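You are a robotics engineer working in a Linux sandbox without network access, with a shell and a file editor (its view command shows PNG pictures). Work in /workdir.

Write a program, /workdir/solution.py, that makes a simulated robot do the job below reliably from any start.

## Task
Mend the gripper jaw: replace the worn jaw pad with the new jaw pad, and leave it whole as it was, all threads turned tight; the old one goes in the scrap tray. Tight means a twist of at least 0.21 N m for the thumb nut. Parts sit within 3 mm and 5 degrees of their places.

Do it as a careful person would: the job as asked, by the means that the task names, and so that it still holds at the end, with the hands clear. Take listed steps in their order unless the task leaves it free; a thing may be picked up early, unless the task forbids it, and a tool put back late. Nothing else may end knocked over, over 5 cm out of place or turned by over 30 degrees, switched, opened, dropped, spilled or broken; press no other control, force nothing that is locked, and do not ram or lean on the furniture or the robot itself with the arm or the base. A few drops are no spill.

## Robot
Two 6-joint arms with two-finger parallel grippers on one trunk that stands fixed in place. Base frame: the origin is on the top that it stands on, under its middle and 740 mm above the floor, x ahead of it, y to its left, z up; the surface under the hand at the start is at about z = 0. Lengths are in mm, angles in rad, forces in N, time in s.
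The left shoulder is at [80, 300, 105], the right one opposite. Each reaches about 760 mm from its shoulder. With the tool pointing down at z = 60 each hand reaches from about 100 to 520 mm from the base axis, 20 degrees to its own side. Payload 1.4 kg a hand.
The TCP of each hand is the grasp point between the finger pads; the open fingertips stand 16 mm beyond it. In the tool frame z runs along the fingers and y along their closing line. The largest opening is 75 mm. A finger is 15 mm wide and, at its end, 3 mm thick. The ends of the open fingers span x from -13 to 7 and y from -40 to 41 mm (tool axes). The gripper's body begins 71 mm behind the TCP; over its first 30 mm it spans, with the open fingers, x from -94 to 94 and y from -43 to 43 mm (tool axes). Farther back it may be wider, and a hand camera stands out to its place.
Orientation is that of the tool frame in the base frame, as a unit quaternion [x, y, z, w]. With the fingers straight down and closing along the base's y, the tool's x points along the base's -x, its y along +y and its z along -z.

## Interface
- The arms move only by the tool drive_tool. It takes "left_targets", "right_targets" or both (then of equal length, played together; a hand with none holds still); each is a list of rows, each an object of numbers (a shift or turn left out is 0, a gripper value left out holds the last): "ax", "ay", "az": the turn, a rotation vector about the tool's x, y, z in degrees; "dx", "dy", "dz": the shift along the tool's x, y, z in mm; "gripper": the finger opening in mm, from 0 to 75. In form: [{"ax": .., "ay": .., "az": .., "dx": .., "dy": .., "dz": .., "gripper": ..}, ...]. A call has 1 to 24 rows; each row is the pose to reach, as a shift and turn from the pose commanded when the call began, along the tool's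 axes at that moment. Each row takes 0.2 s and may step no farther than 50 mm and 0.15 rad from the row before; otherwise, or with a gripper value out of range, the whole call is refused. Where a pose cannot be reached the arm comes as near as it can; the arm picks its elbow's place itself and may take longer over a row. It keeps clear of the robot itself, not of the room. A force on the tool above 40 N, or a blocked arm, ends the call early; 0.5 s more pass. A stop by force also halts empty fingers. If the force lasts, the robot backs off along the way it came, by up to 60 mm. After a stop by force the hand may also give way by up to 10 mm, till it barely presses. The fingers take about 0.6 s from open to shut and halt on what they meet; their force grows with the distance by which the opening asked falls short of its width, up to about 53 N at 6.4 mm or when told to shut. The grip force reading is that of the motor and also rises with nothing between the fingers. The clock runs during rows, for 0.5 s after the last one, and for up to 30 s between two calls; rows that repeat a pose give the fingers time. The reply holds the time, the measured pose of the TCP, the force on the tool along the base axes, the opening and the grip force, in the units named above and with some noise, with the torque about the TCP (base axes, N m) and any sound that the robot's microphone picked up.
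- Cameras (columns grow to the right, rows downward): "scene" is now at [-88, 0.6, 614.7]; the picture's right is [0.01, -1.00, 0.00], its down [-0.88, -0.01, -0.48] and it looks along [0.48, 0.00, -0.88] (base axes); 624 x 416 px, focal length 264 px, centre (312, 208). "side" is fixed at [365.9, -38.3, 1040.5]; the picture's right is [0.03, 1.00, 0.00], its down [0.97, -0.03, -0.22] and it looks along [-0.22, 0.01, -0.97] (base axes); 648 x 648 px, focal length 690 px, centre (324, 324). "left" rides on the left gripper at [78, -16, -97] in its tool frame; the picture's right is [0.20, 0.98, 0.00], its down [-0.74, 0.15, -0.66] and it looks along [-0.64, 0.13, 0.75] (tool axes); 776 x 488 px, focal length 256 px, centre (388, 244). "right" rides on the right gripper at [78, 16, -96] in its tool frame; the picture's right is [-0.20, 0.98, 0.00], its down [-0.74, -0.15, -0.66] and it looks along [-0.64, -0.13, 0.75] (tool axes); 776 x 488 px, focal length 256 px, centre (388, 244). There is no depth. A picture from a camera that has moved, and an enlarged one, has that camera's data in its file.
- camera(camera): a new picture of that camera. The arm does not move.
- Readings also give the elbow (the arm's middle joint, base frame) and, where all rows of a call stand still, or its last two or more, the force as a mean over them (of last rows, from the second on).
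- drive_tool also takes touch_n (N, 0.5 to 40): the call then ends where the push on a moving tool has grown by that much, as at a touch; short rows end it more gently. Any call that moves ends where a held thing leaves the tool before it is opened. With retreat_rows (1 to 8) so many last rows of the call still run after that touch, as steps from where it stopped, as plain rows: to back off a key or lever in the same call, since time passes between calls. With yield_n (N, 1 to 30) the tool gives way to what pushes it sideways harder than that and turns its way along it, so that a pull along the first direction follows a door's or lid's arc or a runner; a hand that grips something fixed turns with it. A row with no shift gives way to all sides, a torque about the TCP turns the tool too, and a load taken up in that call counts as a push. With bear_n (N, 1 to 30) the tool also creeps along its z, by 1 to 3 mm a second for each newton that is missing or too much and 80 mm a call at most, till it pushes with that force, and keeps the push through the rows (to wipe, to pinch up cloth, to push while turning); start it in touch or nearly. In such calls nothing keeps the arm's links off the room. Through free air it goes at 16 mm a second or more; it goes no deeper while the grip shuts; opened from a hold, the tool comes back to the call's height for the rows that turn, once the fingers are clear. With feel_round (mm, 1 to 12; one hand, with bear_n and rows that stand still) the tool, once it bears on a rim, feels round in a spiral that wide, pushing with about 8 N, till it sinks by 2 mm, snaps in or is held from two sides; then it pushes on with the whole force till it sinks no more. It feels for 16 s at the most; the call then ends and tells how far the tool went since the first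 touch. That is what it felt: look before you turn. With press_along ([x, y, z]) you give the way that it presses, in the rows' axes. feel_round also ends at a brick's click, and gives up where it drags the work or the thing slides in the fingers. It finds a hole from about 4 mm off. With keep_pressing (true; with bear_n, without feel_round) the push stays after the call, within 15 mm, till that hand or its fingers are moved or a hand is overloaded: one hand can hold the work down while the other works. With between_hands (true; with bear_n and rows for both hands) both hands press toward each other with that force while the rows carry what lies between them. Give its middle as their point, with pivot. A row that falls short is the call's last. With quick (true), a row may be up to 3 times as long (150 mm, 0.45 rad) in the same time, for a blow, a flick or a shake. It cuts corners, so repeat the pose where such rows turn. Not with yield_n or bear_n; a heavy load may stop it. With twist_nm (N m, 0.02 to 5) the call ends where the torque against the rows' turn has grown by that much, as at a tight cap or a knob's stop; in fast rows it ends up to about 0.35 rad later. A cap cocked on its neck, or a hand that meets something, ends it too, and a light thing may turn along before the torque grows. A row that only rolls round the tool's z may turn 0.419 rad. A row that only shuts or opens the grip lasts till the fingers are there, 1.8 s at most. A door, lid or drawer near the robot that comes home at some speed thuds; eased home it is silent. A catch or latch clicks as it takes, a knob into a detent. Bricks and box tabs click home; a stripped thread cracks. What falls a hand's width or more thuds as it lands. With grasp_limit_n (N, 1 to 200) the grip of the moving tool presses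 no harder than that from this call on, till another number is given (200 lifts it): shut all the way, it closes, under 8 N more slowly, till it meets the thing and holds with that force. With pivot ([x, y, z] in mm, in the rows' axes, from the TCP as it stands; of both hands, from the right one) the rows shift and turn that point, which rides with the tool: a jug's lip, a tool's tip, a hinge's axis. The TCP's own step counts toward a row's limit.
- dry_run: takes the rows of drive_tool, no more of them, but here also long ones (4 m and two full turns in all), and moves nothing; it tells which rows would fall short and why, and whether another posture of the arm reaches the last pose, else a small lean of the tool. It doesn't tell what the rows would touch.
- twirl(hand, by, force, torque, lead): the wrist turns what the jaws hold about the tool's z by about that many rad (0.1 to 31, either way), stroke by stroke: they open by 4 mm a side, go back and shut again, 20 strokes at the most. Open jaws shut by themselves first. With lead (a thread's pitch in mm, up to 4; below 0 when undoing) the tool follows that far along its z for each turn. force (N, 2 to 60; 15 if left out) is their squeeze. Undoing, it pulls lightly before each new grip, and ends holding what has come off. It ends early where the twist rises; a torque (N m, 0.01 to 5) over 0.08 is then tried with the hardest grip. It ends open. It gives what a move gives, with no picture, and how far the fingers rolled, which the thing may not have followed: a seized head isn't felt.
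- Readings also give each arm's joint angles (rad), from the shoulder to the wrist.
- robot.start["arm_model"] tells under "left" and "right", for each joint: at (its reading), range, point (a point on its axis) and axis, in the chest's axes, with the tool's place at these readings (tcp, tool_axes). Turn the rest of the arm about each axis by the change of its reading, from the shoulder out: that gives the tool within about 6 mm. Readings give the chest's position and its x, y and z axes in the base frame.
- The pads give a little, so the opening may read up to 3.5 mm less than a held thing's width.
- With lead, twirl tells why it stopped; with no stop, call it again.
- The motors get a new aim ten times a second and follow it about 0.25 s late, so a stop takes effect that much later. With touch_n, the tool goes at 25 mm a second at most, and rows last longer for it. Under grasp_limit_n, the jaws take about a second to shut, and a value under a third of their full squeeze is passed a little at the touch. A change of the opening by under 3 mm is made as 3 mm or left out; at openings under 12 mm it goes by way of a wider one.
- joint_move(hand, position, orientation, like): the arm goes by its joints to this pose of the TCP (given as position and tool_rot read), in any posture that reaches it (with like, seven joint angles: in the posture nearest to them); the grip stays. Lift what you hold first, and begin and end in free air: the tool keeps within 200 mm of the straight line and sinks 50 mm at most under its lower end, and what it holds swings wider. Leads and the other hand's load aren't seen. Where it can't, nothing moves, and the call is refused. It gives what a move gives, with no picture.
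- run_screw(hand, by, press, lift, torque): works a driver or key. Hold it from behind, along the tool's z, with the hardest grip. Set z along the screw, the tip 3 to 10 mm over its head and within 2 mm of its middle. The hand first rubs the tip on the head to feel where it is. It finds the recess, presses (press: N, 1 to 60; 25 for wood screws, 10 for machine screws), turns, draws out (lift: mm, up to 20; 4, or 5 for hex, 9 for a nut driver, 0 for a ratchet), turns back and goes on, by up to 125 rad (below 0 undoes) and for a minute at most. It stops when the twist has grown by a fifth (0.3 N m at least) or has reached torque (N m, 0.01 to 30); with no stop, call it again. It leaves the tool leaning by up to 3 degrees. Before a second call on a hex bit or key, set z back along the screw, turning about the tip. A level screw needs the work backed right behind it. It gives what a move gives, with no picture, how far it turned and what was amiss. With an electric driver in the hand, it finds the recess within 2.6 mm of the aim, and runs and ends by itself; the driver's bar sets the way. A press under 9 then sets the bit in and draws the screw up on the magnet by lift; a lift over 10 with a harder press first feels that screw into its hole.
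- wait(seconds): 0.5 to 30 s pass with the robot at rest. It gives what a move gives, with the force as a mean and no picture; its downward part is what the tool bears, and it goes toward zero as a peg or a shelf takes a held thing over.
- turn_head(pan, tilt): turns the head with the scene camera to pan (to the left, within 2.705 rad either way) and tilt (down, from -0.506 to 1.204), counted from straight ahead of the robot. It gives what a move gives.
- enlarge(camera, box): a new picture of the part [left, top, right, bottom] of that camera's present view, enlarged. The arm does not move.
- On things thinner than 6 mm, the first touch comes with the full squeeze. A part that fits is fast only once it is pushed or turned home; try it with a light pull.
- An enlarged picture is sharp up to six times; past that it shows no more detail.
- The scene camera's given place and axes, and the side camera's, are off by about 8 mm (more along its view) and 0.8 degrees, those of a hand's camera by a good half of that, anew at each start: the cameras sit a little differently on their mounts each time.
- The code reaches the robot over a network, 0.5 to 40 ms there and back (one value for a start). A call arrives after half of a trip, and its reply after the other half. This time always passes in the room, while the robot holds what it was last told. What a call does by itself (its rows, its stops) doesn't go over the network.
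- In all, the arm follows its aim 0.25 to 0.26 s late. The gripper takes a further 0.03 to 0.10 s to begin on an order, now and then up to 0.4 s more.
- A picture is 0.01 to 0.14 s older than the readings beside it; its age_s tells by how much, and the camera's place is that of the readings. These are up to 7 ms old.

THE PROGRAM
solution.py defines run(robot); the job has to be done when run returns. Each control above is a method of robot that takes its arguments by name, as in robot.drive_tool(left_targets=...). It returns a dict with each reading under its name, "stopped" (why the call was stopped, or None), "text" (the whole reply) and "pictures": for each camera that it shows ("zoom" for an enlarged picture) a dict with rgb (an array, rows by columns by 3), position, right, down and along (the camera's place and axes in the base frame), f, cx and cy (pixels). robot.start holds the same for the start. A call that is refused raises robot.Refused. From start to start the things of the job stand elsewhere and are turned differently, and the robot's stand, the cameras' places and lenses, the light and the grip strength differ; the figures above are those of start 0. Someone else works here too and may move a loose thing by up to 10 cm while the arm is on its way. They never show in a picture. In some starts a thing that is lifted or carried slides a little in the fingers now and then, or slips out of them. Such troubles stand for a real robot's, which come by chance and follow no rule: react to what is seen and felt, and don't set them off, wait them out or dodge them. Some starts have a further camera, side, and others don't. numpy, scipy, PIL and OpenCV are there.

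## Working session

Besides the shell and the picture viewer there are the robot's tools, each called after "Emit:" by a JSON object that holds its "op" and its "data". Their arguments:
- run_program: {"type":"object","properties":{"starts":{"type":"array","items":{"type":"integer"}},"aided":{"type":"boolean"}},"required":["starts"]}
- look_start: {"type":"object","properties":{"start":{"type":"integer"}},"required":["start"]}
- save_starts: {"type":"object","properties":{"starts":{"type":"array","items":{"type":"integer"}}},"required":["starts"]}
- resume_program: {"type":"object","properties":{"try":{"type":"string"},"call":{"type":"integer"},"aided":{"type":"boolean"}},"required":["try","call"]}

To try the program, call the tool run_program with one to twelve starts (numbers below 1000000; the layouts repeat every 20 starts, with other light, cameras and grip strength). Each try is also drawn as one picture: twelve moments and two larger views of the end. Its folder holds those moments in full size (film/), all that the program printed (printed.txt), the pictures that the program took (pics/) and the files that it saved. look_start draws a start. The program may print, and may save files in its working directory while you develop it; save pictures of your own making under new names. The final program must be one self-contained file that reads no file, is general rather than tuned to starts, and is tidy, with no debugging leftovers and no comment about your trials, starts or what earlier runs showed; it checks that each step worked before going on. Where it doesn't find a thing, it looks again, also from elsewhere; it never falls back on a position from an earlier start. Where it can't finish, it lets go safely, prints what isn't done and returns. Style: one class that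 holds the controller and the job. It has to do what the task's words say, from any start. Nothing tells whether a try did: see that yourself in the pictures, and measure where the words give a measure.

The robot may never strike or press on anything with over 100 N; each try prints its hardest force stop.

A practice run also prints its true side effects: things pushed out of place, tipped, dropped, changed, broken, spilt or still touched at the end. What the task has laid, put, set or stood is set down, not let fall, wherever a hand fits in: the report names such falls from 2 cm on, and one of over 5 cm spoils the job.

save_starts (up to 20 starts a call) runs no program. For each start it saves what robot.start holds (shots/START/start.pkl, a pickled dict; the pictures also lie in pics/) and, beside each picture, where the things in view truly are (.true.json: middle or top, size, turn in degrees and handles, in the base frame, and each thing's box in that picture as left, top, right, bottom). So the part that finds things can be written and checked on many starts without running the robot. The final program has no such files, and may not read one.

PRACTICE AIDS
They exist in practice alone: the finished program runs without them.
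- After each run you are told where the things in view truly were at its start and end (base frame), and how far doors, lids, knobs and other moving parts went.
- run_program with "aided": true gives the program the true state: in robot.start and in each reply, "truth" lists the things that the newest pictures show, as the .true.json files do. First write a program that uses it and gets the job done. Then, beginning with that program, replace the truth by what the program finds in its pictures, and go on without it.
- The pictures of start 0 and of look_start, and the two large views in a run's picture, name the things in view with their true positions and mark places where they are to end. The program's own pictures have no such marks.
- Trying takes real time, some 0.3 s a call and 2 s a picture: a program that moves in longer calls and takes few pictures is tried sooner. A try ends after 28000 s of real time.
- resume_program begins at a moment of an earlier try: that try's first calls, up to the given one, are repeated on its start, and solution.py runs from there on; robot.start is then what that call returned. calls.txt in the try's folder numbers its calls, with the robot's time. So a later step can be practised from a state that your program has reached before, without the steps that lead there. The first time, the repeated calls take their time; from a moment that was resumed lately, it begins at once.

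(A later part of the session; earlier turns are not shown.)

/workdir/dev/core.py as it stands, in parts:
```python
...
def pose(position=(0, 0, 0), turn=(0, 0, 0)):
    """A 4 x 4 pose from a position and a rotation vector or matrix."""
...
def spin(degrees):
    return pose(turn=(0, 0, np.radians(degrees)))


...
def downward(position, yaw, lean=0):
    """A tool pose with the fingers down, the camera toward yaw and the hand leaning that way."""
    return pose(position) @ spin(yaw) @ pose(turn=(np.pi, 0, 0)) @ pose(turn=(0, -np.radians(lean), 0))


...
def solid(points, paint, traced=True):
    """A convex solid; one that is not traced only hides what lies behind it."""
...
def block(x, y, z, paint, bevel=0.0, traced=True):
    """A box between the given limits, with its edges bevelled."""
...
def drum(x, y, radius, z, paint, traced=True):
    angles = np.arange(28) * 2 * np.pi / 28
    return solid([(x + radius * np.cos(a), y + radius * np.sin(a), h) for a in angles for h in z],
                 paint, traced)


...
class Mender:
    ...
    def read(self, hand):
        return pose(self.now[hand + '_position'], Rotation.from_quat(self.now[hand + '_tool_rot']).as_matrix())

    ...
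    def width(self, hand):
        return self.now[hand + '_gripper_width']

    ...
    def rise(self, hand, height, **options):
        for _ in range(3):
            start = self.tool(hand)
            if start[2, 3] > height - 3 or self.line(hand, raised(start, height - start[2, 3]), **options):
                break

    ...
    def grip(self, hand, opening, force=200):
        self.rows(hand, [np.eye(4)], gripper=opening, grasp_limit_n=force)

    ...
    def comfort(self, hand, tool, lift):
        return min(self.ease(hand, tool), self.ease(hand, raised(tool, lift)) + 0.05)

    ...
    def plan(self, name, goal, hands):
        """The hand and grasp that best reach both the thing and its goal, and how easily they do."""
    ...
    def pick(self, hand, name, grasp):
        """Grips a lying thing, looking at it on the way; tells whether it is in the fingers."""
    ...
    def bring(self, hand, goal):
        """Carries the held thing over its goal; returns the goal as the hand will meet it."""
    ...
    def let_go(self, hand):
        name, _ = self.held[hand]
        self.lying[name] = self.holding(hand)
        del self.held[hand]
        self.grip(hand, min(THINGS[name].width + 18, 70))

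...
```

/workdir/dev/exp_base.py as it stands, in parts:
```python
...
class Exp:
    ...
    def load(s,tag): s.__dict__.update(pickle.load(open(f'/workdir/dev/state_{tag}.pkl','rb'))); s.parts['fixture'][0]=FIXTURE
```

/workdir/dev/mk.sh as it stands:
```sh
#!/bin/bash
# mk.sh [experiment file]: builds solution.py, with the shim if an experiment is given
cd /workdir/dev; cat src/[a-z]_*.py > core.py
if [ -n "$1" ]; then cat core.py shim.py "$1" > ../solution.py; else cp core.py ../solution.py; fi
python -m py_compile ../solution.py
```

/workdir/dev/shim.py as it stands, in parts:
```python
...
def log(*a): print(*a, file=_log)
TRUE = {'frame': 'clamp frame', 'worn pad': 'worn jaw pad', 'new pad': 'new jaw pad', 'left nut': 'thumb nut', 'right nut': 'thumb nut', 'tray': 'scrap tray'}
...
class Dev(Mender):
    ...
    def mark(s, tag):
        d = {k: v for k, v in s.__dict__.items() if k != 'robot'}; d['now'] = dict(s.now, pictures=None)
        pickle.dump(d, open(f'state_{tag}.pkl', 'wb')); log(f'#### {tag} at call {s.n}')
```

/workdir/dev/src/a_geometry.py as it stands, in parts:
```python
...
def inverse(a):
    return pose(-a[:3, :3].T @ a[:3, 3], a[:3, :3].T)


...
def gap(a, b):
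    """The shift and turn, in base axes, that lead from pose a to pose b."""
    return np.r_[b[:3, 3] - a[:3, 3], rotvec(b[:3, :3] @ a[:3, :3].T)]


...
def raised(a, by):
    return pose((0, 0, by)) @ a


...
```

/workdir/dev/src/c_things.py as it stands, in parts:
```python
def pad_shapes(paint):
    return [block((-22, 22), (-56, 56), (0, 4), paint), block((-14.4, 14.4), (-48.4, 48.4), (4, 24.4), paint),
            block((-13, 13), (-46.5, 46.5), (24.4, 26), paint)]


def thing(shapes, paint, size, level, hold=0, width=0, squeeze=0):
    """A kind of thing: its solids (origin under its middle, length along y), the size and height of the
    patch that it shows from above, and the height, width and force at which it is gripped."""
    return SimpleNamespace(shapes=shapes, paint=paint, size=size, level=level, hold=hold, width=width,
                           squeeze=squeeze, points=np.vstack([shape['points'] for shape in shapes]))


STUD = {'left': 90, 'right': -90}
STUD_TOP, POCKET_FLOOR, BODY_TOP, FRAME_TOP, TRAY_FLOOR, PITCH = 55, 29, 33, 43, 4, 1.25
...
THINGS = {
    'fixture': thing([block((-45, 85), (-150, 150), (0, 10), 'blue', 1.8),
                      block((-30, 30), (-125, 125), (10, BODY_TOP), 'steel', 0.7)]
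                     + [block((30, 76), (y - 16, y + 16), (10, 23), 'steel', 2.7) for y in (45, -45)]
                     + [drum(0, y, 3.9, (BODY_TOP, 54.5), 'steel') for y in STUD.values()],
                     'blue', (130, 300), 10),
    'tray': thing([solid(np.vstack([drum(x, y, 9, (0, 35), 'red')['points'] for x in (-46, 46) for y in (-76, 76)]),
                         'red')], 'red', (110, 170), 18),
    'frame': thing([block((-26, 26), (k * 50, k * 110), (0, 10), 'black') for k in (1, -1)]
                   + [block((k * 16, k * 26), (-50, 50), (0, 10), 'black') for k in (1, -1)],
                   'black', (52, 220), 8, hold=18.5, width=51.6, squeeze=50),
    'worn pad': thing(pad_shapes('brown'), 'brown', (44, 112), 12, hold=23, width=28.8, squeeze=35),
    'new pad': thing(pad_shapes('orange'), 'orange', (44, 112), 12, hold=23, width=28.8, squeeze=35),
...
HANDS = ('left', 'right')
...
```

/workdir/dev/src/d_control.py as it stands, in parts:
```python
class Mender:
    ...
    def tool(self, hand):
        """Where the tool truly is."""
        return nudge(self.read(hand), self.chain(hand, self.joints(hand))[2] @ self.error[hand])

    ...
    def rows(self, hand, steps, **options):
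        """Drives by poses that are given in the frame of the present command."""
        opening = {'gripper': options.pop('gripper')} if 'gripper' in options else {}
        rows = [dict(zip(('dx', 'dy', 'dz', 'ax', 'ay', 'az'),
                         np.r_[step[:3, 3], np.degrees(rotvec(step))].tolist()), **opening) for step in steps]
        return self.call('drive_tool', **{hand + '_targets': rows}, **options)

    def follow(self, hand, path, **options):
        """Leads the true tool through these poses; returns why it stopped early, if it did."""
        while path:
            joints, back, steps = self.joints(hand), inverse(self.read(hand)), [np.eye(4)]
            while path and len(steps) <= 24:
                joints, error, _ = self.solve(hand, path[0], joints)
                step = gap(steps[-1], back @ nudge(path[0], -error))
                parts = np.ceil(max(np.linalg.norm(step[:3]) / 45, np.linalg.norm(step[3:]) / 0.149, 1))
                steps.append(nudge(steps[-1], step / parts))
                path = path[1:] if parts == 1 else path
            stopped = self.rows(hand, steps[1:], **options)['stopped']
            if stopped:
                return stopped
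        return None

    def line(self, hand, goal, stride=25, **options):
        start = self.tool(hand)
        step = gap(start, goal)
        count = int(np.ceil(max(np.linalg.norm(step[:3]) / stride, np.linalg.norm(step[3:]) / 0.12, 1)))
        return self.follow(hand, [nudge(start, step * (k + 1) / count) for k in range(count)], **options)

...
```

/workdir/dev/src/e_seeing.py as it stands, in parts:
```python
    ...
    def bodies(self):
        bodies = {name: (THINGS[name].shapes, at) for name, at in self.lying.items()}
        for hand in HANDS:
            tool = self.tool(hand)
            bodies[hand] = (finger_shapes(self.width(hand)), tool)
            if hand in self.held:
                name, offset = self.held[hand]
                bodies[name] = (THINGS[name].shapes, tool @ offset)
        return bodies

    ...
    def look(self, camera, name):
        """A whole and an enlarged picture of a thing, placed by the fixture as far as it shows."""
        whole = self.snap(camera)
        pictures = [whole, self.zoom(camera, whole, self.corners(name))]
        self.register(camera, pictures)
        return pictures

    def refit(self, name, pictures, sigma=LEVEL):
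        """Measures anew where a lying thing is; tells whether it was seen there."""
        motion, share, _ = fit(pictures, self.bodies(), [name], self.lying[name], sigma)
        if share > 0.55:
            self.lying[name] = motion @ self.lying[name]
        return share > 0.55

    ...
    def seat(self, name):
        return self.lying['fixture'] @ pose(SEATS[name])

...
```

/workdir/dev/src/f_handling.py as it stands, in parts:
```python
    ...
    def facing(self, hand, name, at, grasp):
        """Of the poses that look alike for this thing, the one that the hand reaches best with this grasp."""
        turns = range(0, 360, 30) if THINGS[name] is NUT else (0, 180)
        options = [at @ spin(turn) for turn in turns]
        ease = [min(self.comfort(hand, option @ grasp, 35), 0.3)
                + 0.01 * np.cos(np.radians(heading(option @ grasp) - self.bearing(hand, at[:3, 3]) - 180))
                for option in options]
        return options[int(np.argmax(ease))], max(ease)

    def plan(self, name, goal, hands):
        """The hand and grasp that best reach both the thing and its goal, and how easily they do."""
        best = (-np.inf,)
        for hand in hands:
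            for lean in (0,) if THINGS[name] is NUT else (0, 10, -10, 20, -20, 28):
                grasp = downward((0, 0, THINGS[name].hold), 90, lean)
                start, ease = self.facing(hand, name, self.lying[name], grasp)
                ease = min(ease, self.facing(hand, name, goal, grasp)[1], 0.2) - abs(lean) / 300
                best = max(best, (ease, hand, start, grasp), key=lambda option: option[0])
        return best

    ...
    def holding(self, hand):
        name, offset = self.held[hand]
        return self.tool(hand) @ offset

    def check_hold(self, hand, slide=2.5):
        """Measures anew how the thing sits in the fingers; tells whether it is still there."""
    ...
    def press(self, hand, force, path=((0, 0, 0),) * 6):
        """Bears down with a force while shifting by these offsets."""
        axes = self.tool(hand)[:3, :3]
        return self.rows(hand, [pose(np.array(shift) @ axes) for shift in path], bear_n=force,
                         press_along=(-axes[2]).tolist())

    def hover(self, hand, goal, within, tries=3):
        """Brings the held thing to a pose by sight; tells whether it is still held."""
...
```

View /tmp/a.png

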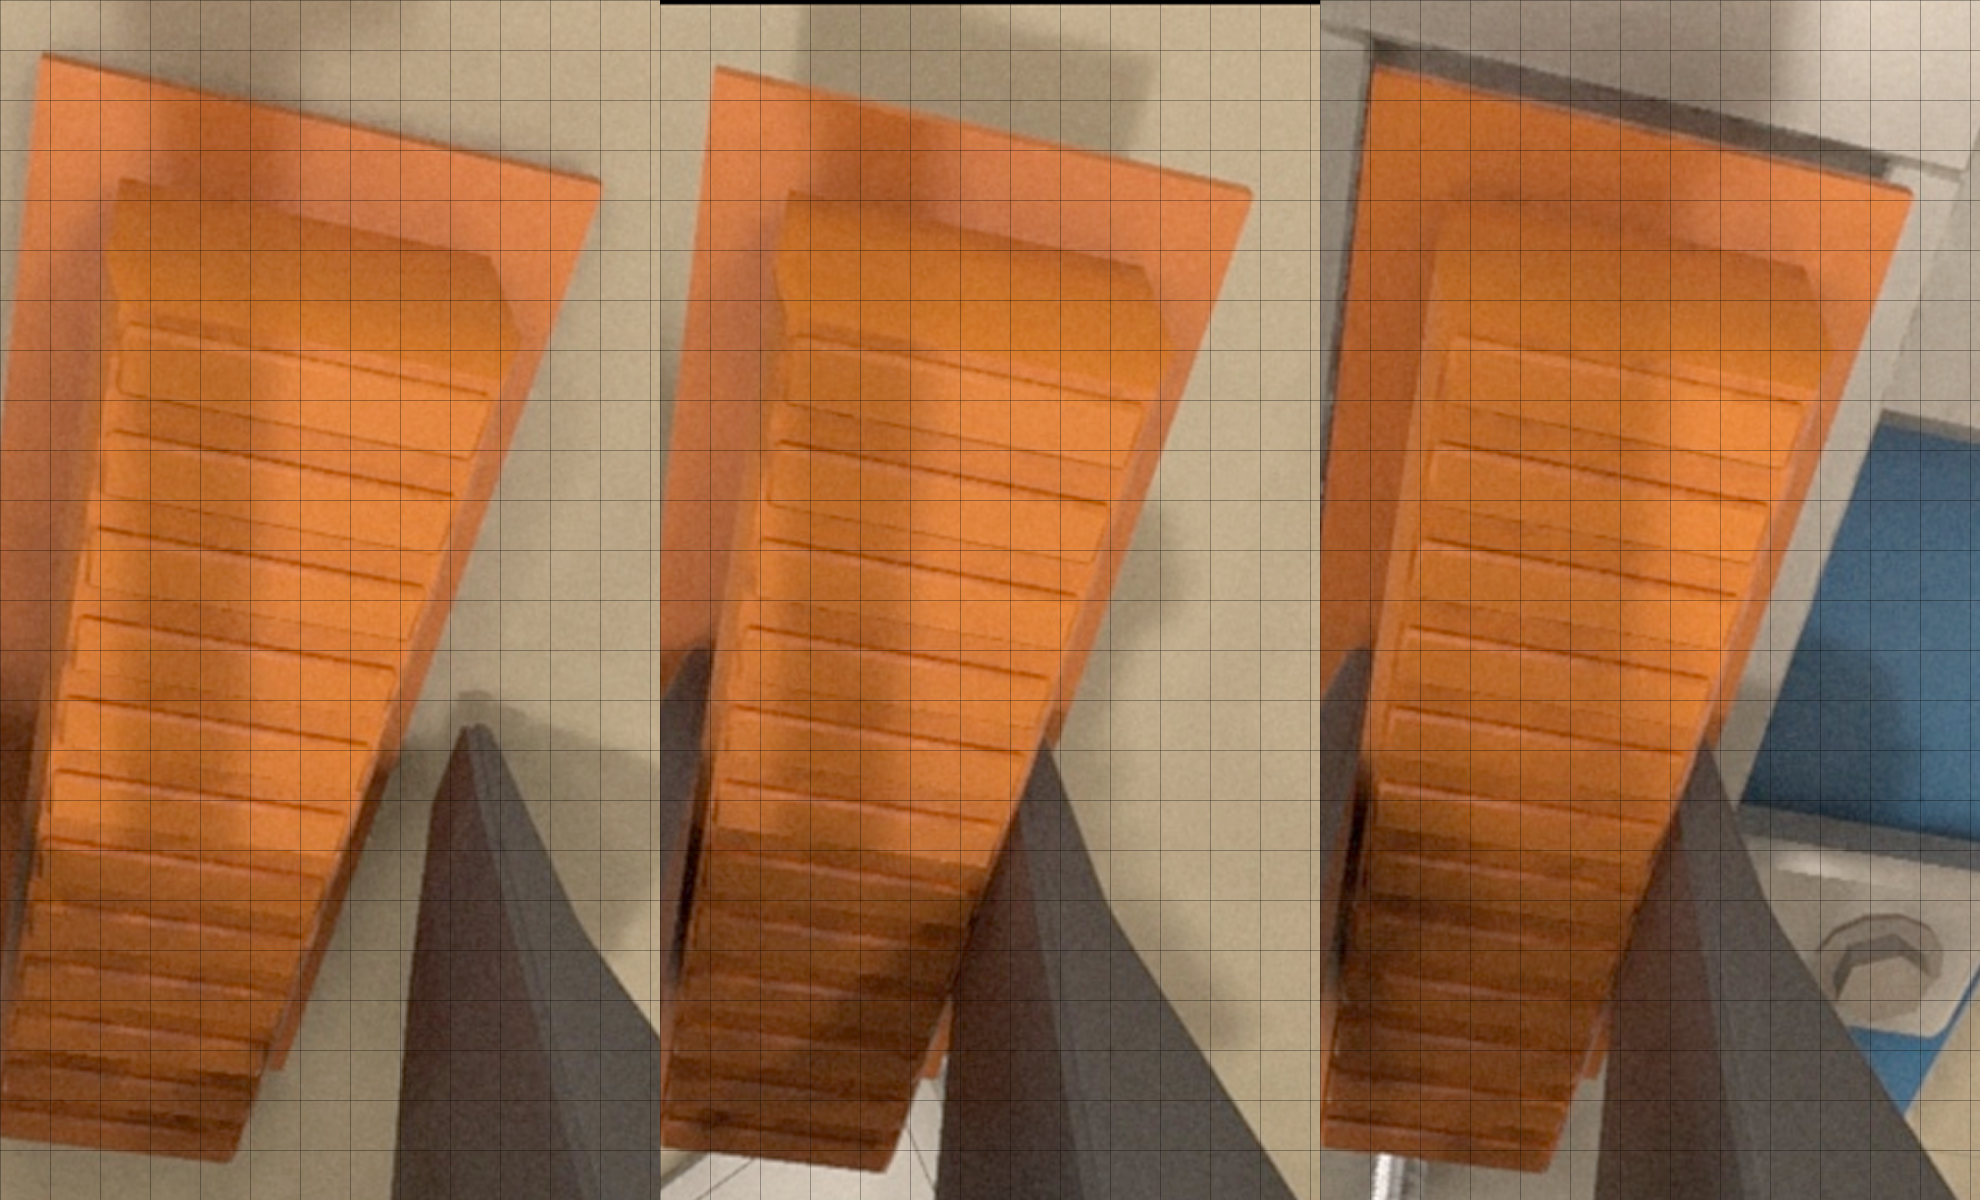

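```bash
cd /workdir/runs/012_start9; grep -n -i "reach" log.txt | cut -c1-420 | head -5; sed -n '/#### survey/,/#### off_left/p' ../012_start0/log.txt | cut -c1-200 | sed -n '1,12p;40,62p'; cat ../012_start0/printed.txt | tail -5
```

```text
377:360 t434 line<rise<cruise r x1  at [319.12 163.1   94.84] yaw -90 F [-3.7, -8.1, -5.7] M [0.9, -0.47, 0.01] w 28.5 right hand out of reach, approached as far as the arm can: row 1 (row 1: joint 4 at its end (1 is at the shoulder); short by 8.0 mm and 0.0 rad)
378:361 t434 line<rise<cruise r x1  at [318.67 162.41  75.66] yaw -90 F [-8.6, -18.6, -9.3] M [1.29, -0.53, 0.07] w 28.5 right hand out of reach, approached as far as the arm can: row 1 (row 1: joint 4 at its end (1 is at the shoulder); short by 6.0 mm and 0.0 rad)
379:362 t435 line<rise<cruise r x2  at [318.74 162.54  76.92] yaw -90 F [-5.2, -11.3, -9.6] M [0.97, -0.44, 0.03] w 28.5 right hand out of reach, approached as far as the arm can: row 1 (row 1: joint 4 at its end (1 is at the shoulder); short by 11.0 mm and 0.0 rad)
#### survey at call 17
18 t15 cruise<unscrew<run l x24 {'g': 46} at [246.4  113.28  97.62] yaw -140 F [-2.9, 4.7, -1.8] M [-0.05, -0.04, -0.05] w 45.9 
19 t16 cruise<unscrew<run l x3 {'g': 46} at [252.32  66.33  99.27] yaw -133 F [-2.4, 3.0, -0.7] M [-0.01, 0.04, -0.04] w 45.9 
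      [21] fit fixture share 0.75 moved [-2.01 -2.1  -4.76] [ 1.76  0.69 -3.47] sd [0.74 0.61 0.46]
22 t22 cruise<unscrew<run l x24 {'g': 46} at [253.64  64.96  94.41] yaw 55 F [1.5, -1.7, 0.8] M [0.01, 0.0, 0.06] w 45.9 
23 t23 cruise<unscrew<run l x3 {'g': 46} at [251.8   65.38  98.2 ] yaw 32 F [2.3, -3.1, 0.8] M [0.04, -0.01, 0.05] w 45.9 
      [25] fit fixture share 0.86 moved [-0.86  1.21  2.35] [-0.36 -0.34 -0.25] sd [0.77 0.32 0.47]
      [27] fit fixture share 0.86 moved [ 0.03 -0.03  0.32] [ 0.02  0.05 -0.07] sd [0.85 0.33 0.5 ]
      [27] fit left nut share 0.80 moved [-0.65 -0.33 -1.38] [ 0.22 -0.33  0.  ] sd [0.2  0.18 0.25] centre [250.94  65.33  53.62] tilt [-0.33 -0.22] yaw 1.4 TRUE ([250.0, 60.0, 55.0], -90.0, 0)
28 t24 line<settle<embrace l x2  at [252.09  65.07  64.67] yaw 32 F [1.8, -4.6, 2.3] M [0.12, 0.03, 0.05] w 45.9 
29 t25 line<settle<embrace l x1  at [251.78  65.75  61.  ] yaw 32 F [-1.8, 0.0, 1.9] M [0.04, 0.06, 0.05] w 45.9 
      [31] fit fixture share 0.91 moved [ 0.46  0.04 -0.19] [0.09 0.1  0.18] sd [0.57 0.3  0.57]
58 t64 roll_back<unscrew<run l x10  at [249.92  68.32  61.6 ] yaw 33 F [0.1, 0.6, 0.9] M [0.11, 0.03, 0.05] w 46.2 
      [60] fit fixture share 0.94 moved [ 0.25 -0.14 -0.08] [ 0.15 -0.04 -0.12] sd [0.57 0.28 0.59]
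      [60] fit left nut share 0.72 moved [-0.54 -0.19 -0.3 ] [ 0.31 -0.69 -0.  ] sd [0.14 0.14 0.15] centre [250.98  65.45  55.98] tilt [-0.69 -0.31] yaw 1.4 TRUE ([250.0, 60.0, 57.0], 129.0, 0)
61 t65 line<settle<embrace l x1  at [251.45  66.4   62.54] yaw 32 F [-0.2, 0.5, -0.8] M [0.02, 0.01, 0.01] w 46.2 
62 t66 line<settle<embrace l x1  at [251.05  66.2   62.94] yaw 32 F [-0.3, 0.7, -1.1] M [-0.02, -0.05, 0.03] w 46.2 
63 t67 line<settle<embrace l x1  at [251.48  65.02  64.51] yaw 32 F [-0.5, 3.9, -2.8] M [-0.08, -0.02, -0.08] w 46.2 
64 t68 grip<unscrew<run l x1 {'grasp_limit_n': 35, 'g': 0} at [251.26  65.82  65.62] yaw 32 F [-0.6, 2.7, -0.3] M [0.14, 0.11, -0.05] w 27.0 
65 t74 stroke<unscrew<run l x24  at [252.41  66.04  65.34] yaw -134 F [2.5, -2.5, 1.4] M [-0.05, -0.01, -0.08] w 26.7 
66 t75 grip<roll_back<unscrew l x1 {'grasp_limit_n': 200, 'g': 46} at [252.43  66.34  65.25] yaw -134 F [-0.6, -0.7, 0.4] M [0.08, -0.04, -0.01] w 45.6 
67 t77 roll_back<unscrew<run l x10  at [249.48  68.55  63.09] yaw 33 F [-1.7, 1.8, -0.9] M [-0.04, -0.02, 0.05] w 45.6 
      [69] fit fixture share 0.94 moved [ 0.29  0.87 -0.09] [0.07 0.01 0.17] sd [0.58 0.29 0.6 ]
      [69] fit left nut share 0.82 moved [-0.46 -0.06 -0.08] [ 0.32 -0.72 -0.  ] sd [0.14 0.13 0.15] centre [251.05  65.58  56.58] tilt [-0.72 -0.32] yaw 1.4 TRUE ([250.0, 60.0, 57.0], -34.0, 0)
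70 t78 line<settle<embrace l x1  at [250.8   63.74  66.86] yaw 32 F [-1.1, 1.3, -0.6] M [-0.01, -0.03, 0.01] w 45.6 
71 t79 line<settle<embrace l x1  at [251.22  64.34  65.87] yaw 32 F [1.8, -2.3, 2.1] M [0.15, 0.06, -0.02] w 45.6 
72 t80 line<settle<embrace l x1  at [252.28  66.73  65.  ] yaw 32 F [0.1, -0.5, 1.1] M [0.01, -0.01, 0.0] w 45.6 
73 t81 grip<unscrew<run l x1 {'grasp_limit_n': 35, 'g': 0} at [252.89  66.74  62.9 ] yaw 32 F [0.5, -3.4, 0.5] M [-0.08, -0.16, -0.05] w 27.3 
74 t86 stroke<unscrew<run l x24  at [251.24  65.12  62.74] yaw -134 F [-0.7, -1.0, 0.0] M [-0.12, -0.13, -0.05] w 27.0 
75 t87 grip<roll_back<unscrew l x1 {'grasp_limit_n': 200, 'g': 46} at [252.14  65.06  63.64] yaw -134 F [-2.6, 1.8, -0.3] M [-0.06, 0.04, -0.01] w 46.2 
76 t90 roll_back<unscrew<run l x10  at [250.56  71.45  61.89] yaw 33 F [1.9, -5.0, 1.0] M [0.11, -0.01, 0.07] w 46.2 
      [78] fit fixture share 0.95 moved [ 0.11 -0.53  0.31] [-0.19 -0.03 -0.01] sd [0.57 0.28 0.6 ]
      [78] fit left nut share 0.74 moved [-0.26 -0.01  0.15] [ 0.47 -0.57 -0.  ] sd [0.14 0.13 0.15] centre [251.29  65.6   57.4 ] tilt [-0.57 -0.47] yaw 1.4 TRUE ([250.0, 60.0, 58.0], 157.0, 0)
79 t91 line<settle<embrace l x1  at [250.68  66.63  64.54] yaw 32 F [-1.2, 2.1, -0.8] M [0.04, -0.02, 0.02] w 46.2 
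80 t92 line<settle<embrace l x1  at [250.49  66.13  65.33] yaw 32 F [-0.1, 2.2, -3.0] M [-0.05, -0.07, 0.0] w 46.2 
```

```bash
cd /workdir/dev; python - <<'E'
import re
p='src/c_things.py'; t=open(p).read()
old=t[t.index('def pad_shapes'):t.index('def thing')]
new='''def pad_shapes(paint, width=30.0):
    """The solids of a rubber pad; all of it gets narrower in a grip."""
    k = width / 30
    body = [(k * x * side, y * end, z) for x, y, z in ((15, 49, 4), (15, 49, 20), (13.8, 48.6, 24.5))
            for side in (1, -1) for end in (1, -1)]
    return [block((-22 * k, 22 * k), (-56, 56), (0, 4), paint), solid(body, paint),
            block((-13 * k, 13 * k), (-46.5, 46.5), (24.5, 26), paint)]


def ring(outer, inner, z, paint):
    """Four blocks round an opening; outer and inner are half sizes."""
    return [shape for k in (1, -1) for shape in (
        block((-outer[0], outer[0]), (k * inner[1], k * outer[1]), z, paint),
        block((k * inner[0], k * outer[0]), (-inner[1], inner[1]), z, paint))]


def tray_shapes():
    rim = np.vstack([drum(x, y, 9, (0, 35), 'red')['points'] for x in (-46, 46) for y in (-76, 76)])
    walls = [rim[k * rim[:, axis] > limit] for axis, limit in ((0, 51), (1, 81)) for k in (1, -1)]
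    corners = [rim[(j * rim[:, 0] > 49) & (k * rim[:, 1] > 79)] for j in (1, -1) for k in (1, -1)]
    return [solid(points, 'red') for points in walls + corners + [rim * [1, 1, TRAY_FLOOR / 35]]]


'''
t=t.replace(old,new)
old=t[t.index("    'fixture': thing("):t.index("    'worn pad': thing")]
new='''    'fixture': thing([block((-45, 85), (-150, 150), (0, 10), 'blue', 1.8),
                      block((-30, 30), (-125, 125), (10, POCKET_FLOOR), 'steel')]
                     + ring((29.8, 124.8), (23, 57), (POCKET_FLOOR, BODY_TOP - 0.2), 'steel')
                     + [block((30, 76), (y - 16, y + 16), (10, 23), 'steel', 2.7) for y in (45, -45)]
                     + [drum(0, y, 3.9, (BODY_TOP, 54.5), 'steel') for y in STUD.values()],
                     'blue', (130, 300), 10),
    'tray': thing(tray_shapes(), 'red', (110, 170), 18),
    'frame': thing(ring((26, 110), (16, 50), (0, 10), 'black'), 'black', (52, 220), 8,
                   hold=18.5, width=51.6, squeeze=50),
'''
t=t.replace(old,new)
open(p,'w').write(t)
p='src/e_seeing.py'; t=open(p).read()
t=t.replace("""                bodies[name] = (THINGS[name].shapes, tool @ offset)
""","""                kind = THINGS[name]
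                shapes = pad_shapes(kind.paint, self.width(hand) + 0.25) if 'pad' in name else kind.shapes
                bodies[name] = (shapes, tool @ offset)
""")
open(p,'w').write(t)
E
./mk.sh; cat > t3.py <<'E'
from core import *
import pickle,json,glob
np.set_printoptions(precision=2, suppress=True, linewidth=170)
class R: pass
seen=set()
for k in range(20):
    r=R(); r.start=pickle.load(open(f'/workdir/shots/{k}/start.pkl','rb'))
    th=json.load(open(glob.glob(f'/workdir/shots/{k}/**/*scene*.true.json',recursive=True)[0])); th=th['things'] if isinstance(th,dict) else th
    g={x['name']:x for x in th}
    s=Mender(r); c=g['clamp frame']['centre']; F=pose((c[0],c[1],0))@spin(g['clamp frame']['yaw']+90)
    if (c[0],c[1]) in seen: continue
    seen.add((c[0],c[1]))
    tr=pose((c[0]+10,c[1]-290,4)); out=[]
    for hand in ('right',):
        for lean in (0,10,20,28,35):
            grasp=downward((0,0,23),90,lean)
            e=[max(s.comfort(hand,at@spin(t)@grasp,35) for t in (0,180)) for at in (F@pose((0,0,29)),tr)]
            out.append('%d:%.2f/%.2f'%(lean,*e))
    print(k,c[:2],g['clamp frame']['yaw'],*out)
print(np.array(s.arms['right']['range']))
E
python t3.py
```

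```text
0 [250.0, -30.0] -90.0 0:0.35/0.50 10:0.52/0.50 20:0.69/0.47 28:0.83/0.38 35:0.87/0.25
1 [300.0, 20.0] -90.0 0:0.19/0.52 10:0.41/0.53 20:0.62/0.52 28:0.78/0.45 35:0.93/0.35
5 [250.0, 70.0] -90.0 0:0.12/0.52 10:0.39/0.56 20:0.63/0.58 28:0.82/0.59 35:0.99/0.58
6 [300.0, -80.0] -90.0 0:0.36/0.52 10:0.50/0.56 20:0.64/0.58 28:0.74/0.58 35:0.83/0.54
7 [200.0, 70.0] -90.0 0:0.19/0.40 10:0.44/0.40 20:0.69/0.41 28:0.76/0.40 35:0.74/0.38
8 [250.0, -80.0] -90.0 0:0.40/0.51 10:0.54/0.55 20:0.67/0.56 28:0.78/0.56 35:0.77/0.55
9 [300.0, 120.0] -90.0 0:-1.00/0.51 10:-0.04/0.59 20:0.44/0.66 28:0.69/0.70 35:0.88/0.73
11 [200.0, -80.0] -90.0 0:0.41/0.40 10:0.55/0.41 20:0.61/0.43 28:0.57/0.39 35:0.55/0.36
[[-2.58  3.02]
 [-1.54  2.06]
 [ 0.    0.  ]
 [ 0.03  3.05]
 [-1.54  1.54]
 [ 0.03  3.11]
 [-2.06  2.06]]
```

```bash
cd /workdir/dev; python - <<'E'
p='src/d_control.py'; t=open(p).read()
t=t.replace("""            stopped = self.rows(hand, steps[1:], **options)['stopped']
            if stopped:
                return stopped
""","""            reply = self.rows(hand, steps[1:], **options)
            if reply['stopped'] or 'out of reach' in reply['text']:
                return reply['stopped'] or 'out of reach'
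""")
open(p,'w').write(t)
p='src/f_handling.py'; t=open(p).read()
t=t.replace("ease = min(ease, self.facing(hand, name, goal, grasp)[1], 0.2) - abs(lean) / 300","ease = min(ease, self.facing(hand, name, goal, grasp)[1], 0.32) - abs(lean) / 300")
t=t.replace("ease = [min(self.comfort(hand, option @ grasp, 35), 0.3)","ease = [min(self.comfort(hand, option @ grasp, 35), 0.35)")
open(p,'w').write(t)
E
cat > x3.py <<'E'
def report(s,hand,tag):
    s.check_hold(hand); h=s.holding(hand); m=gap(s.goal,h)
    t=s.tr['things'] if isinstance(s.tr,dict) else s.tr
    t=[x for x in t if x['name']==TRUE[s.held[hand][0]]]
    log('>>>>',tag,'est off',m[:3],np.degrees(m[3:]),[(x['centre'],x['yaw'],x['tilt'],x['foot_top_z']) for x in t])
def run(robot):
    s=Dev(robot,'/workdir/runs/012_start0/state_pad_over.pkl'); s.keep=False
    hand='left'; rng=np.random.default_rng(1); goal=s.goal
    for k in range(15):
        off=pose((*rng.uniform(-1.5,1.5,2),0))
        s.hover(hand,off@raised(goal,9),1.5,2)
        method='ABC'[k%3]
        if method=='C':
            tip=off@goal@pose((2.5,2.5,9),np.radians((1.8,-4,0)))
            s.line(hand,tip@inverse(s.held[hand][1]))
        report(s,hand,'before '+method)
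        axes=s.tool(hand)[:3,:3]
        if method=='A':
            s.rows(hand,[np.eye(4)]*3,bear_n=8,feel_round=6,press_along=(-axes[2]).tolist())
        elif method=='B':
            z=[(0,0,0)]*4
            p=[(5,0,0),(9,0,0),(3,0,0),(-3,0,0),(-9,0,0),(-4,0,0),(0,0,0),(0,5,0),(0,9,0),(0,3,0),(0,-3,0),(0,-9,0),(0,-4,0),(0,0,0),(6,0,0),(-6,0,0),(0,0,0),(0,5,0),(0,-5,0),(0,0,0)]
            s.press(hand,3,z+p)
        else:
            h=s.holding(hand); T=s.tool(hand)
            def rel(x,y,a,b): return inverse(T)@h@pose((x,y,0),np.radians((a,b,0)))@inverse(h)@T
            st=[rel(0,0,0,0)]*5+[rel(0,-y,0,0) for y in (4,8,11)]+[rel(0,-11,-a,0) for a in (.9,1.8)]+[rel(-x,-8,-1.8,0) for x in (4,8,11)]+[rel(-11,-8,-1.8,b) for b in (1.5,3,4)]+[rel(-7,-6,-1.8,4),rel(-3,-3,-1.8,4),rel(-2.5,-2.5,-1.8,4)]
            s.rows(hand,st,bear_n=3,press_along=(-axes[2]).tolist())
        report(s,hand,'after  '+method)
        s.line(hand,raised(s.tool(hand),16))
E
./mk.sh x3.py
```

```text
(no output)
```

Emit:
{"op": "resume_program", "data": {"try": "012_start0", "call": 391, "aided": true}}

```text
start 0: the program ran to its end; ended at 704 s after 232 calls; force stops 0; side effects: jaw pad is still touched; picture: runs/013_start0/film.png
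truly, at the start (base frame, mm): new jaw pad middle [252.0, 298.0, 13.0], turned -57.0 degrees; clamp frame middle [250.0, -30.0, 38.0], turned -90.0 degrees; thumb nut middle [250.0, 60.0, 55.0], turned -90.0 degrees; thumb nut middle [250.0, -120.0, 55.0], turned -90.0 degrees; worn jaw pad middle [250.0, -30.0, 42.0], turned -90.0 degrees; jaw scrap top [260.0, -320.0, 4.0], turned -90.0 degrees; scrap tray middle [260.0, -320.0, 18.0], turned -90.0 degrees; marker pen middle [620.0, 440.0, 9.0], turned -75.0 degrees; leaflet middle [455.0, 8.0, 133.0], turned -86.0 degrees; folding rule middle [620.0, -510.0, 17.0], turned -97.0 degrees
truly, at the end (base frame, mm): new jaw pad middle [253.0, -25.0, 52.0], turned -90.0 degrees; clamp frame middle [136.0, -32.0, 5.0], turned -91.0 degrees; thumb nut middle [160.0, 148.0, 12.0], turned 25.0 degrees; thumb nut middle [161.0, -216.0, 12.0], turned -99.0 degrees; worn jaw pad middle [268.0, -322.0, 17.0], turned 90.0 degrees; jaw scrap top [260.0, -320.0, 4.0], turned -90.0 degrees; leaflet middle [455.0, 8.0, 133.0], turned -86.0 degrees; scrap tray middle [260.0, -320.0, 18.0], turned -90.0 degrees; folding rule middle [620.0, -510.0, 17.0], turned -97.0 degrees
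```

```bash
cd /workdir/runs/013_start0; grep -E ">>>>|bear_n" log.txt | cut -c1-330 | sed 's/.press_along[^}]*//'
```

```text
>>>> before A est off [-0.68  1.53  9.49] [ 0.52  0.11 -0.37] [([249.0, -28.0, 51.0], -91.0, 1, [37.0, 65.0])]
400 t494 run<<module><_run_code l x3 {'bear_n': 8, 'feel_round': 6, } at [254.22 -22.91  49.96] yaw 91 F [1.7, -7.2, 11.3] M [0.62, 0.31, -0.02] w 28.5 the left tool went since the first touch: [0.2, -1.1, -3.9]
>>>> after  A est off [-0.07  0.99  1.11] [ 0.74 -0.53  0.04] [([250.0, -29.0, 42.0], -90.0, 0, [29.0, 56.0])]
>>>> before B est off [0.42 2.69 9.54] [-0.27 -0.16  0.26] [([250.0, -27.0, 51.0], -90.0, 1, [37.0, 65.0])]
415 t505 press<run<<module> l x24 {'bear_n': 3, } at [256.25 -22.17  52.09] yaw 91 F [1.4, -3.6, 5.0] M [0.31, 0.16, 0.04] w 28.5 
>>>> after  B est off [1.45 0.53 3.04] [-1.31 -1.17  0.04] [([251.0, -29.0, 44.0], -90.0, 2, [29.0, 60.0])]
>>>> before C est off [ 1.77  2.25 10.3 ] [ 1.35 -3.39 -0.  ] [([251.0, -28.0, 52.0], -90.0, 3, [37.0, 66.0])]
434 t518 run<<module><_run_code l x19 {'bear_n': 3, } at [254.9  -23.21  51.48] yaw 91 F [-0.7, -1.1, 5.3] M [0.31, 0.06, 0.04] w 28.5 
>>>> after  C est off [1.31 0.78 2.53] [-0.9  -1.59 -0.38] [([251.0, -30.0, 44.0], -90.0, 2, [29.0, 58.0])]
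>>>> before A est off [ 1.91 -0.52  8.55] [-0.56 -1.31 -0.16] [([252.0, -30.0, 50.0], -90.0, 2, [35.0, 65.0])]
442 t537 run<<module><_run_code l x3 {'bear_n': 8, 'feel_round': 6, } at [255.48 -23.6   50.26] yaw 92 F [-2.3, -4.2, 10.2] M [0.47, -0.06, 0.11] w 28.5 the left tool went since the first touch: [-0.3, 0.1, -0.1]
>>>> after  A est off [0.49 0.68 1.84] [0.21 0.79 0.85] [([251.0, -29.0, 43.0], -89.0, 1, [29.0, 57.0])]
>>>> before B est off [ 0.25 -1.74 11.09] [-0.54 -0.16 -0.17] [([250.0, -31.0, 52.0], -90.0, 1, [38.0, 67.0])]
460 t550 press<run<<module> l x24 {'bear_n': 3, } at [254.57 -23.68  51.45] yaw 91 F [3.7, -5.9, 7.1] M [0.42, 0.2, 0.05] w 28.5 
>>>> after  B est off [-0.14 -0.49  2.29] [-0.03 -0.74 -0.07] [([250.0, -30.0, 43.0], -90.0, 1, [29.0, 58.0])]
>>>> before C est off [5.05 4.2  9.25] [ 1.04 -3.7   0.16] [([254.0, -26.0, 50.0], -90.0, 4, [36.0, 65.0])]
477 t562 run<<module><_run_code l x19 {'bear_n': 3, } at [257.61 -20.19  54.64] yaw 91 F [0.1, -1.6, 5.7] M [0.35, 0.02, 0.03] w 28.5 
>>>> after  C est off [4.18 2.92 5.76] [-0.65 -2.11 -0.41] [([254.0, -26.0, 47.0], -91.0, 3, [32.0, 63.0])]
>>>> before A est off [ 0.34  0.84 10.01] [ 0.11 -0.34  0.56] [([250.0, -29.0, 51.0], -89.0, 1, [37.0, 66.0])]
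495 t587 run<<module><_run_code l x3 {'bear_n': 8, 'feel_round': 6, } at [255.12 -24.41  50.43] yaw 92 F [-5.0, 7.9, 8.9] M [-0.72, -0.09, -0.18] w 28.5 the left tool went since the first touch: [0.7, -1.0, -0.1]
>>>> after  A est off [ 0.74 -0.25  1.74] [2.58 0.7  0.36] [([251.0, -30.0, 43.0], -90.0, 1, [29.0, 58.0])]
>>>> before B est off [-1.41  0.55  8.84] [0.13 0.17 0.13] [([248.0, -28.0, 50.0], -90.0, 1, [36.0, 64.0])]
513 t600 press<run<<module> l x24 {'bear_n': 3, } at [253.51 -23.44  51.6 ] yaw 92 F [1.4, -3.5, 5.9] M [0.34, 0.13, 0.0] w 28.5 
>>>> after  B est off [-1.35  1.68  4.04] [ 0.83 -0.43  0.34] [([249.0, -30.0, 43.0], -90.0, 1, [29.0, 58.0])]
>>>> before C est off [0.16 5.2  4.85] [ 2.13 -3.14  0.  ] [([249.0, -25.0, 46.0], -90.0, 3, [31.0, 61.0])]
532 t613 run<<module><_run_code l x19 {'bear_n': 3, } at [253.72 -21.05  53.68] yaw 91 F [0.0, -2.1, 6.3] M [0.38, 0.09, 0.04] w 28.5 
>>>> after  C est off [-0.06  2.1   4.91] [ 0.1  -1.65 -0.56] [([249.0, -27.0, 46.0], -91.0, 2, [32.0, 61.0])]
>>>> before A est off [-0.49  0.45 10.59] [-0.31 -0.08 -0.14] [([249.0, -29.0, 52.0], -90.0, 1, [38.0, 66.0])]
549 t638 run<<module><_run_code l x3 {'bear_n': 8, 'feel_round': 6, } at [256.03 -23.42  50.34] yaw 92 F [-2.9, 3.7, 9.7] M [-0.48, -0.06, -0.07] w 28.5 the left tool went since the first touch: [1.2, -0.9, -0.5]
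>>>> after  A est off [ 0.4  -0.25  1.52] [2.31 0.6  0.35] [([250.0, -30.0, 43.0], -90.0, 1, [29.0, 57.0])]
>>>> before B est off [ 1.96 -0.17  8.58] [-0.32 -0.38 -0.22] [([252.0, -29.0, 50.0], -90.0, 2, [35.0, 65.0])]
563 t649 press<run<<module> l x24 {'bear_n': 3, } at [255.37 -22.7   51.97] yaw 91 F [-1.8, 1.4, 4.0] M [0.29, 0.1, 0.05] w 28.5 
>>>> after  B est off [1.67 0.83 3.01] [-1.47 -1.01  0.03] [([251.0, -29.0, 44.0], -90.0, 2, [29.0, 60.0])]
>>>> before C est off [1.11 4.34 6.06] [ 2.32 -3.19  0.07] [([250.0, -25.0, 48.0], -90.0, 3, [32.0, 63.0])]
582 t662 run<<module><_run_code l x19 {'bear_n': 3, } at [255.02 -22.55  51.25] yaw 91 F [0.3, -1.9, 4.4] M [0.31, 0.02, 0.08] w 28.5 
>>>> after  C est off [1.05 1.06 2.41] [-0.56 -1.6  -0.37] [([251.0, -29.0, 44.0], -90.0, 2, [29.0, 58.0])]
>>>> before A est off [1.24 0.61 8.85] [ 0.52 -1.05 -0.11] [([251.0, -29.0, 50.0], -90.0, 1, [36.0, 64.0])]
590 t682 run<<module><_run_code l x3 {'bear_n': 8, 'feel_round': 6, } at [254.94 -24.77  49.74] yaw 91 F [0.4, -1.5, 11.2] M [0.29, -0.04, -0.09] w 28.5 the left tool went since the first touch: [0.4, -0.4, -0.8]
>>>> after  A est off [1.57 0.63 0.8 ] [1.13 0.3  0.07] [([252.0, -29.0, 42.0], -90.0, 0, [29.0, 55.0])]
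>>>> before B est off [-1.53 -1.11  7.95] [ 0.17  0.22 -0.22] [([248.0, -30.0, 49.0], -90.0, 1, [35.0, 63.0])]
605 t693 press<run<<module> l x24 {'bear_n': 3, } at [254.15 -23.2   52.06] yaw 91 F [3.4, -8.7, 7.2] M [0.46, 0.18, 0.06] w 28.5 
>>>> after  B est off [0.98 1.01 2.94] [-0.91 -1.09 -0.22] [([251.0, -29.0, 44.0], -90.0, 2, [29.0, 59.0])]
>>>> before C est off [3.56 4.91 9.13] [ 2.12 -3.5   0.54] [([253.0, -25.0, 50.0], -89.0, 4, [35.0, 66.0])]
620 t703 run<<module><_run_code l x19 {'bear_n': 3, } at [255.93 -22.11  54.28] yaw 91 F [-2.4, 0.4, 5.2] M [0.28, 0.05, 0.02] w 28.5 
>>>> after  C est off [2.85 2.32 4.97] [ 0.29 -2.04 -0.02] [([252.0, -27.0, 46.0], -90.0, 2, [32.0, 61.0])]
```

```bash
cd /workdir/dev; cat > x4.py <<'E'
def report(s,hand,tag,name=None):
    if hand in s.held:
        s.check_hold(hand); h=s.holding(hand); name=s.held[hand][0]
    else:
        s.refit(name,s.look(hand,name),(3,3,3,.03,.03,.03)); h=s.lying[name]
    m=gap(s.goal,h)
    t=s.tr['things'] if isinstance(s.tr,dict) else s.tr
    t=[x for x in t if x['name']==TRUE[name]]
    log('>>>>',tag,'est off',m[:3],np.degrees(m[3:]),[(x['centre'],x['yaw'],x['tilt'],x['foot_top_z']) for x in t])
    return m
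def feel(s,hand,f=8,r=6):
    return s.rows(hand,[np.eye(4)]*3,bear_n=f,feel_round=r,press_along=(-s.tool(hand)[2,:3]).tolist())
def run(robot):
    s=Dev(robot,'/workdir/runs/012_start0/state_pad_over.pkl')
    hand='left'; rng=np.random.default_rng(1); goal=s.goal
    s.hover(hand,raised(goal,9),1.2,3); feel(s,hand); report(s,hand,'pad')
    s.let_go(hand); s.rise(hand,75); report(s,hand,'pad released','new pad'); s.mark('pad_in')
    ease,hand,s.lying['frame'],grasp=s.plan('frame',s.seat('frame'),HANDS); log(ease,hand,grasp)
    log('pick',s.pick(hand,'frame',grasp))
    s.goal=goal=s.bring(hand,s.seat('frame')); s.mark('frame_over')
    for k in range(5):
        off=pose((*rng.uniform(-1.5,1.5,2),0))
        s.hover(hand,off@raised(goal,27),1.2,3)
        report(s,hand,'before')
        for j in range(3):
            feel(s,hand); m=report(s,hand,'after')
            if m[2]<2: break
        if k<4 : s.line(hand,raised(s.tool(hand),32-m[2]),stride=6)
    s.let_go(hand); s.rise(hand,80); report(s,hand,'frame released','frame'); s.mark('frame_on')
    side=hand='left'; name='left nut'
    ease,hand,s.lying[name],grasp=s.plan(name,s.seat(name),[side]); log(ease,hand,grasp)
    log('pick',s.pick(hand,name,grasp))
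    s.goal=goal=s.bring(hand,s.seat(name)); s.mark('nut_over')
    for k in range(6):
        off=pose((*rng.uniform(-1.5,1.5,2),0))
        s.hover(hand,off@raised(goal,17),1.2,3)
        report(s,hand,'before')
        for j in range(2):
            feel(s,hand,5,5); m=report(s,hand,'after')
            if m[2]<9: break
        if k<5 : s.line(hand,raised(s.tool(hand),20-m[2]),stride=6)
    s.mark('nut_on')
E
./mk.sh x4.py
```

```text
(no output)
```

Emit:
{"op": "resume_program", "data": {"try": "012_start0", "call": 391, "aided": true}}

```text
start 0: the program ran to its end; ended at 871 s after 244 calls; force stops 1, the hardest at 40 N; side effects: none; picture: runs/014_start0/film.png
truly, at the start (base frame, mm): new jaw pad middle [252.0, 298.0, 13.0], turned -57.0 degrees; clamp frame middle [250.0, -30.0, 38.0], turned -90.0 degrees; thumb nut middle [250.0, 60.0, 55.0], turned -90.0 degrees; thumb nut middle [250.0, -120.0, 55.0], turned -90.0 degrees; worn jaw pad middle [250.0, -30.0, 42.0], turned -90.0 degrees; jaw scrap top [260.0, -320.0, 4.0], turned -90.0 degrees; scrap tray middle [260.0, -320.0, 18.0], turned -90.0 degrees; marker pen middle [620.0, 440.0, 9.0], turned -75.0 degrees; leaflet middle [455.0, 8.0, 133.0], turned -86.0 degrees; folding rule middle [620.0, -510.0, 17.0], turned -97.0 degrees
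truly, at the end (base frame, mm): new jaw pad middle [249.0, -30.0, 42.0], turned -90.0 degrees; clamp frame middle [250.0, -30.0, 38.0], turned -90.0 degrees; thumb nut middle [250.0, 60.0, 62.0], turned -135.0 degrees; thumb nut middle [161.0, -216.0, 12.0], turned -99.0 degrees; worn jaw pad middle [268.0, -322.0, 17.0], turned 90.0 degrees; jaw scrap top [260.0, -320.0, 4.0], turned -90.0 degrees; scrap tray middle [260.0, -320.0, 18.0], turned -90.0 degrees; leaflet middle [455.0, 8.0, 133.0], turned -86.0 degrees
```

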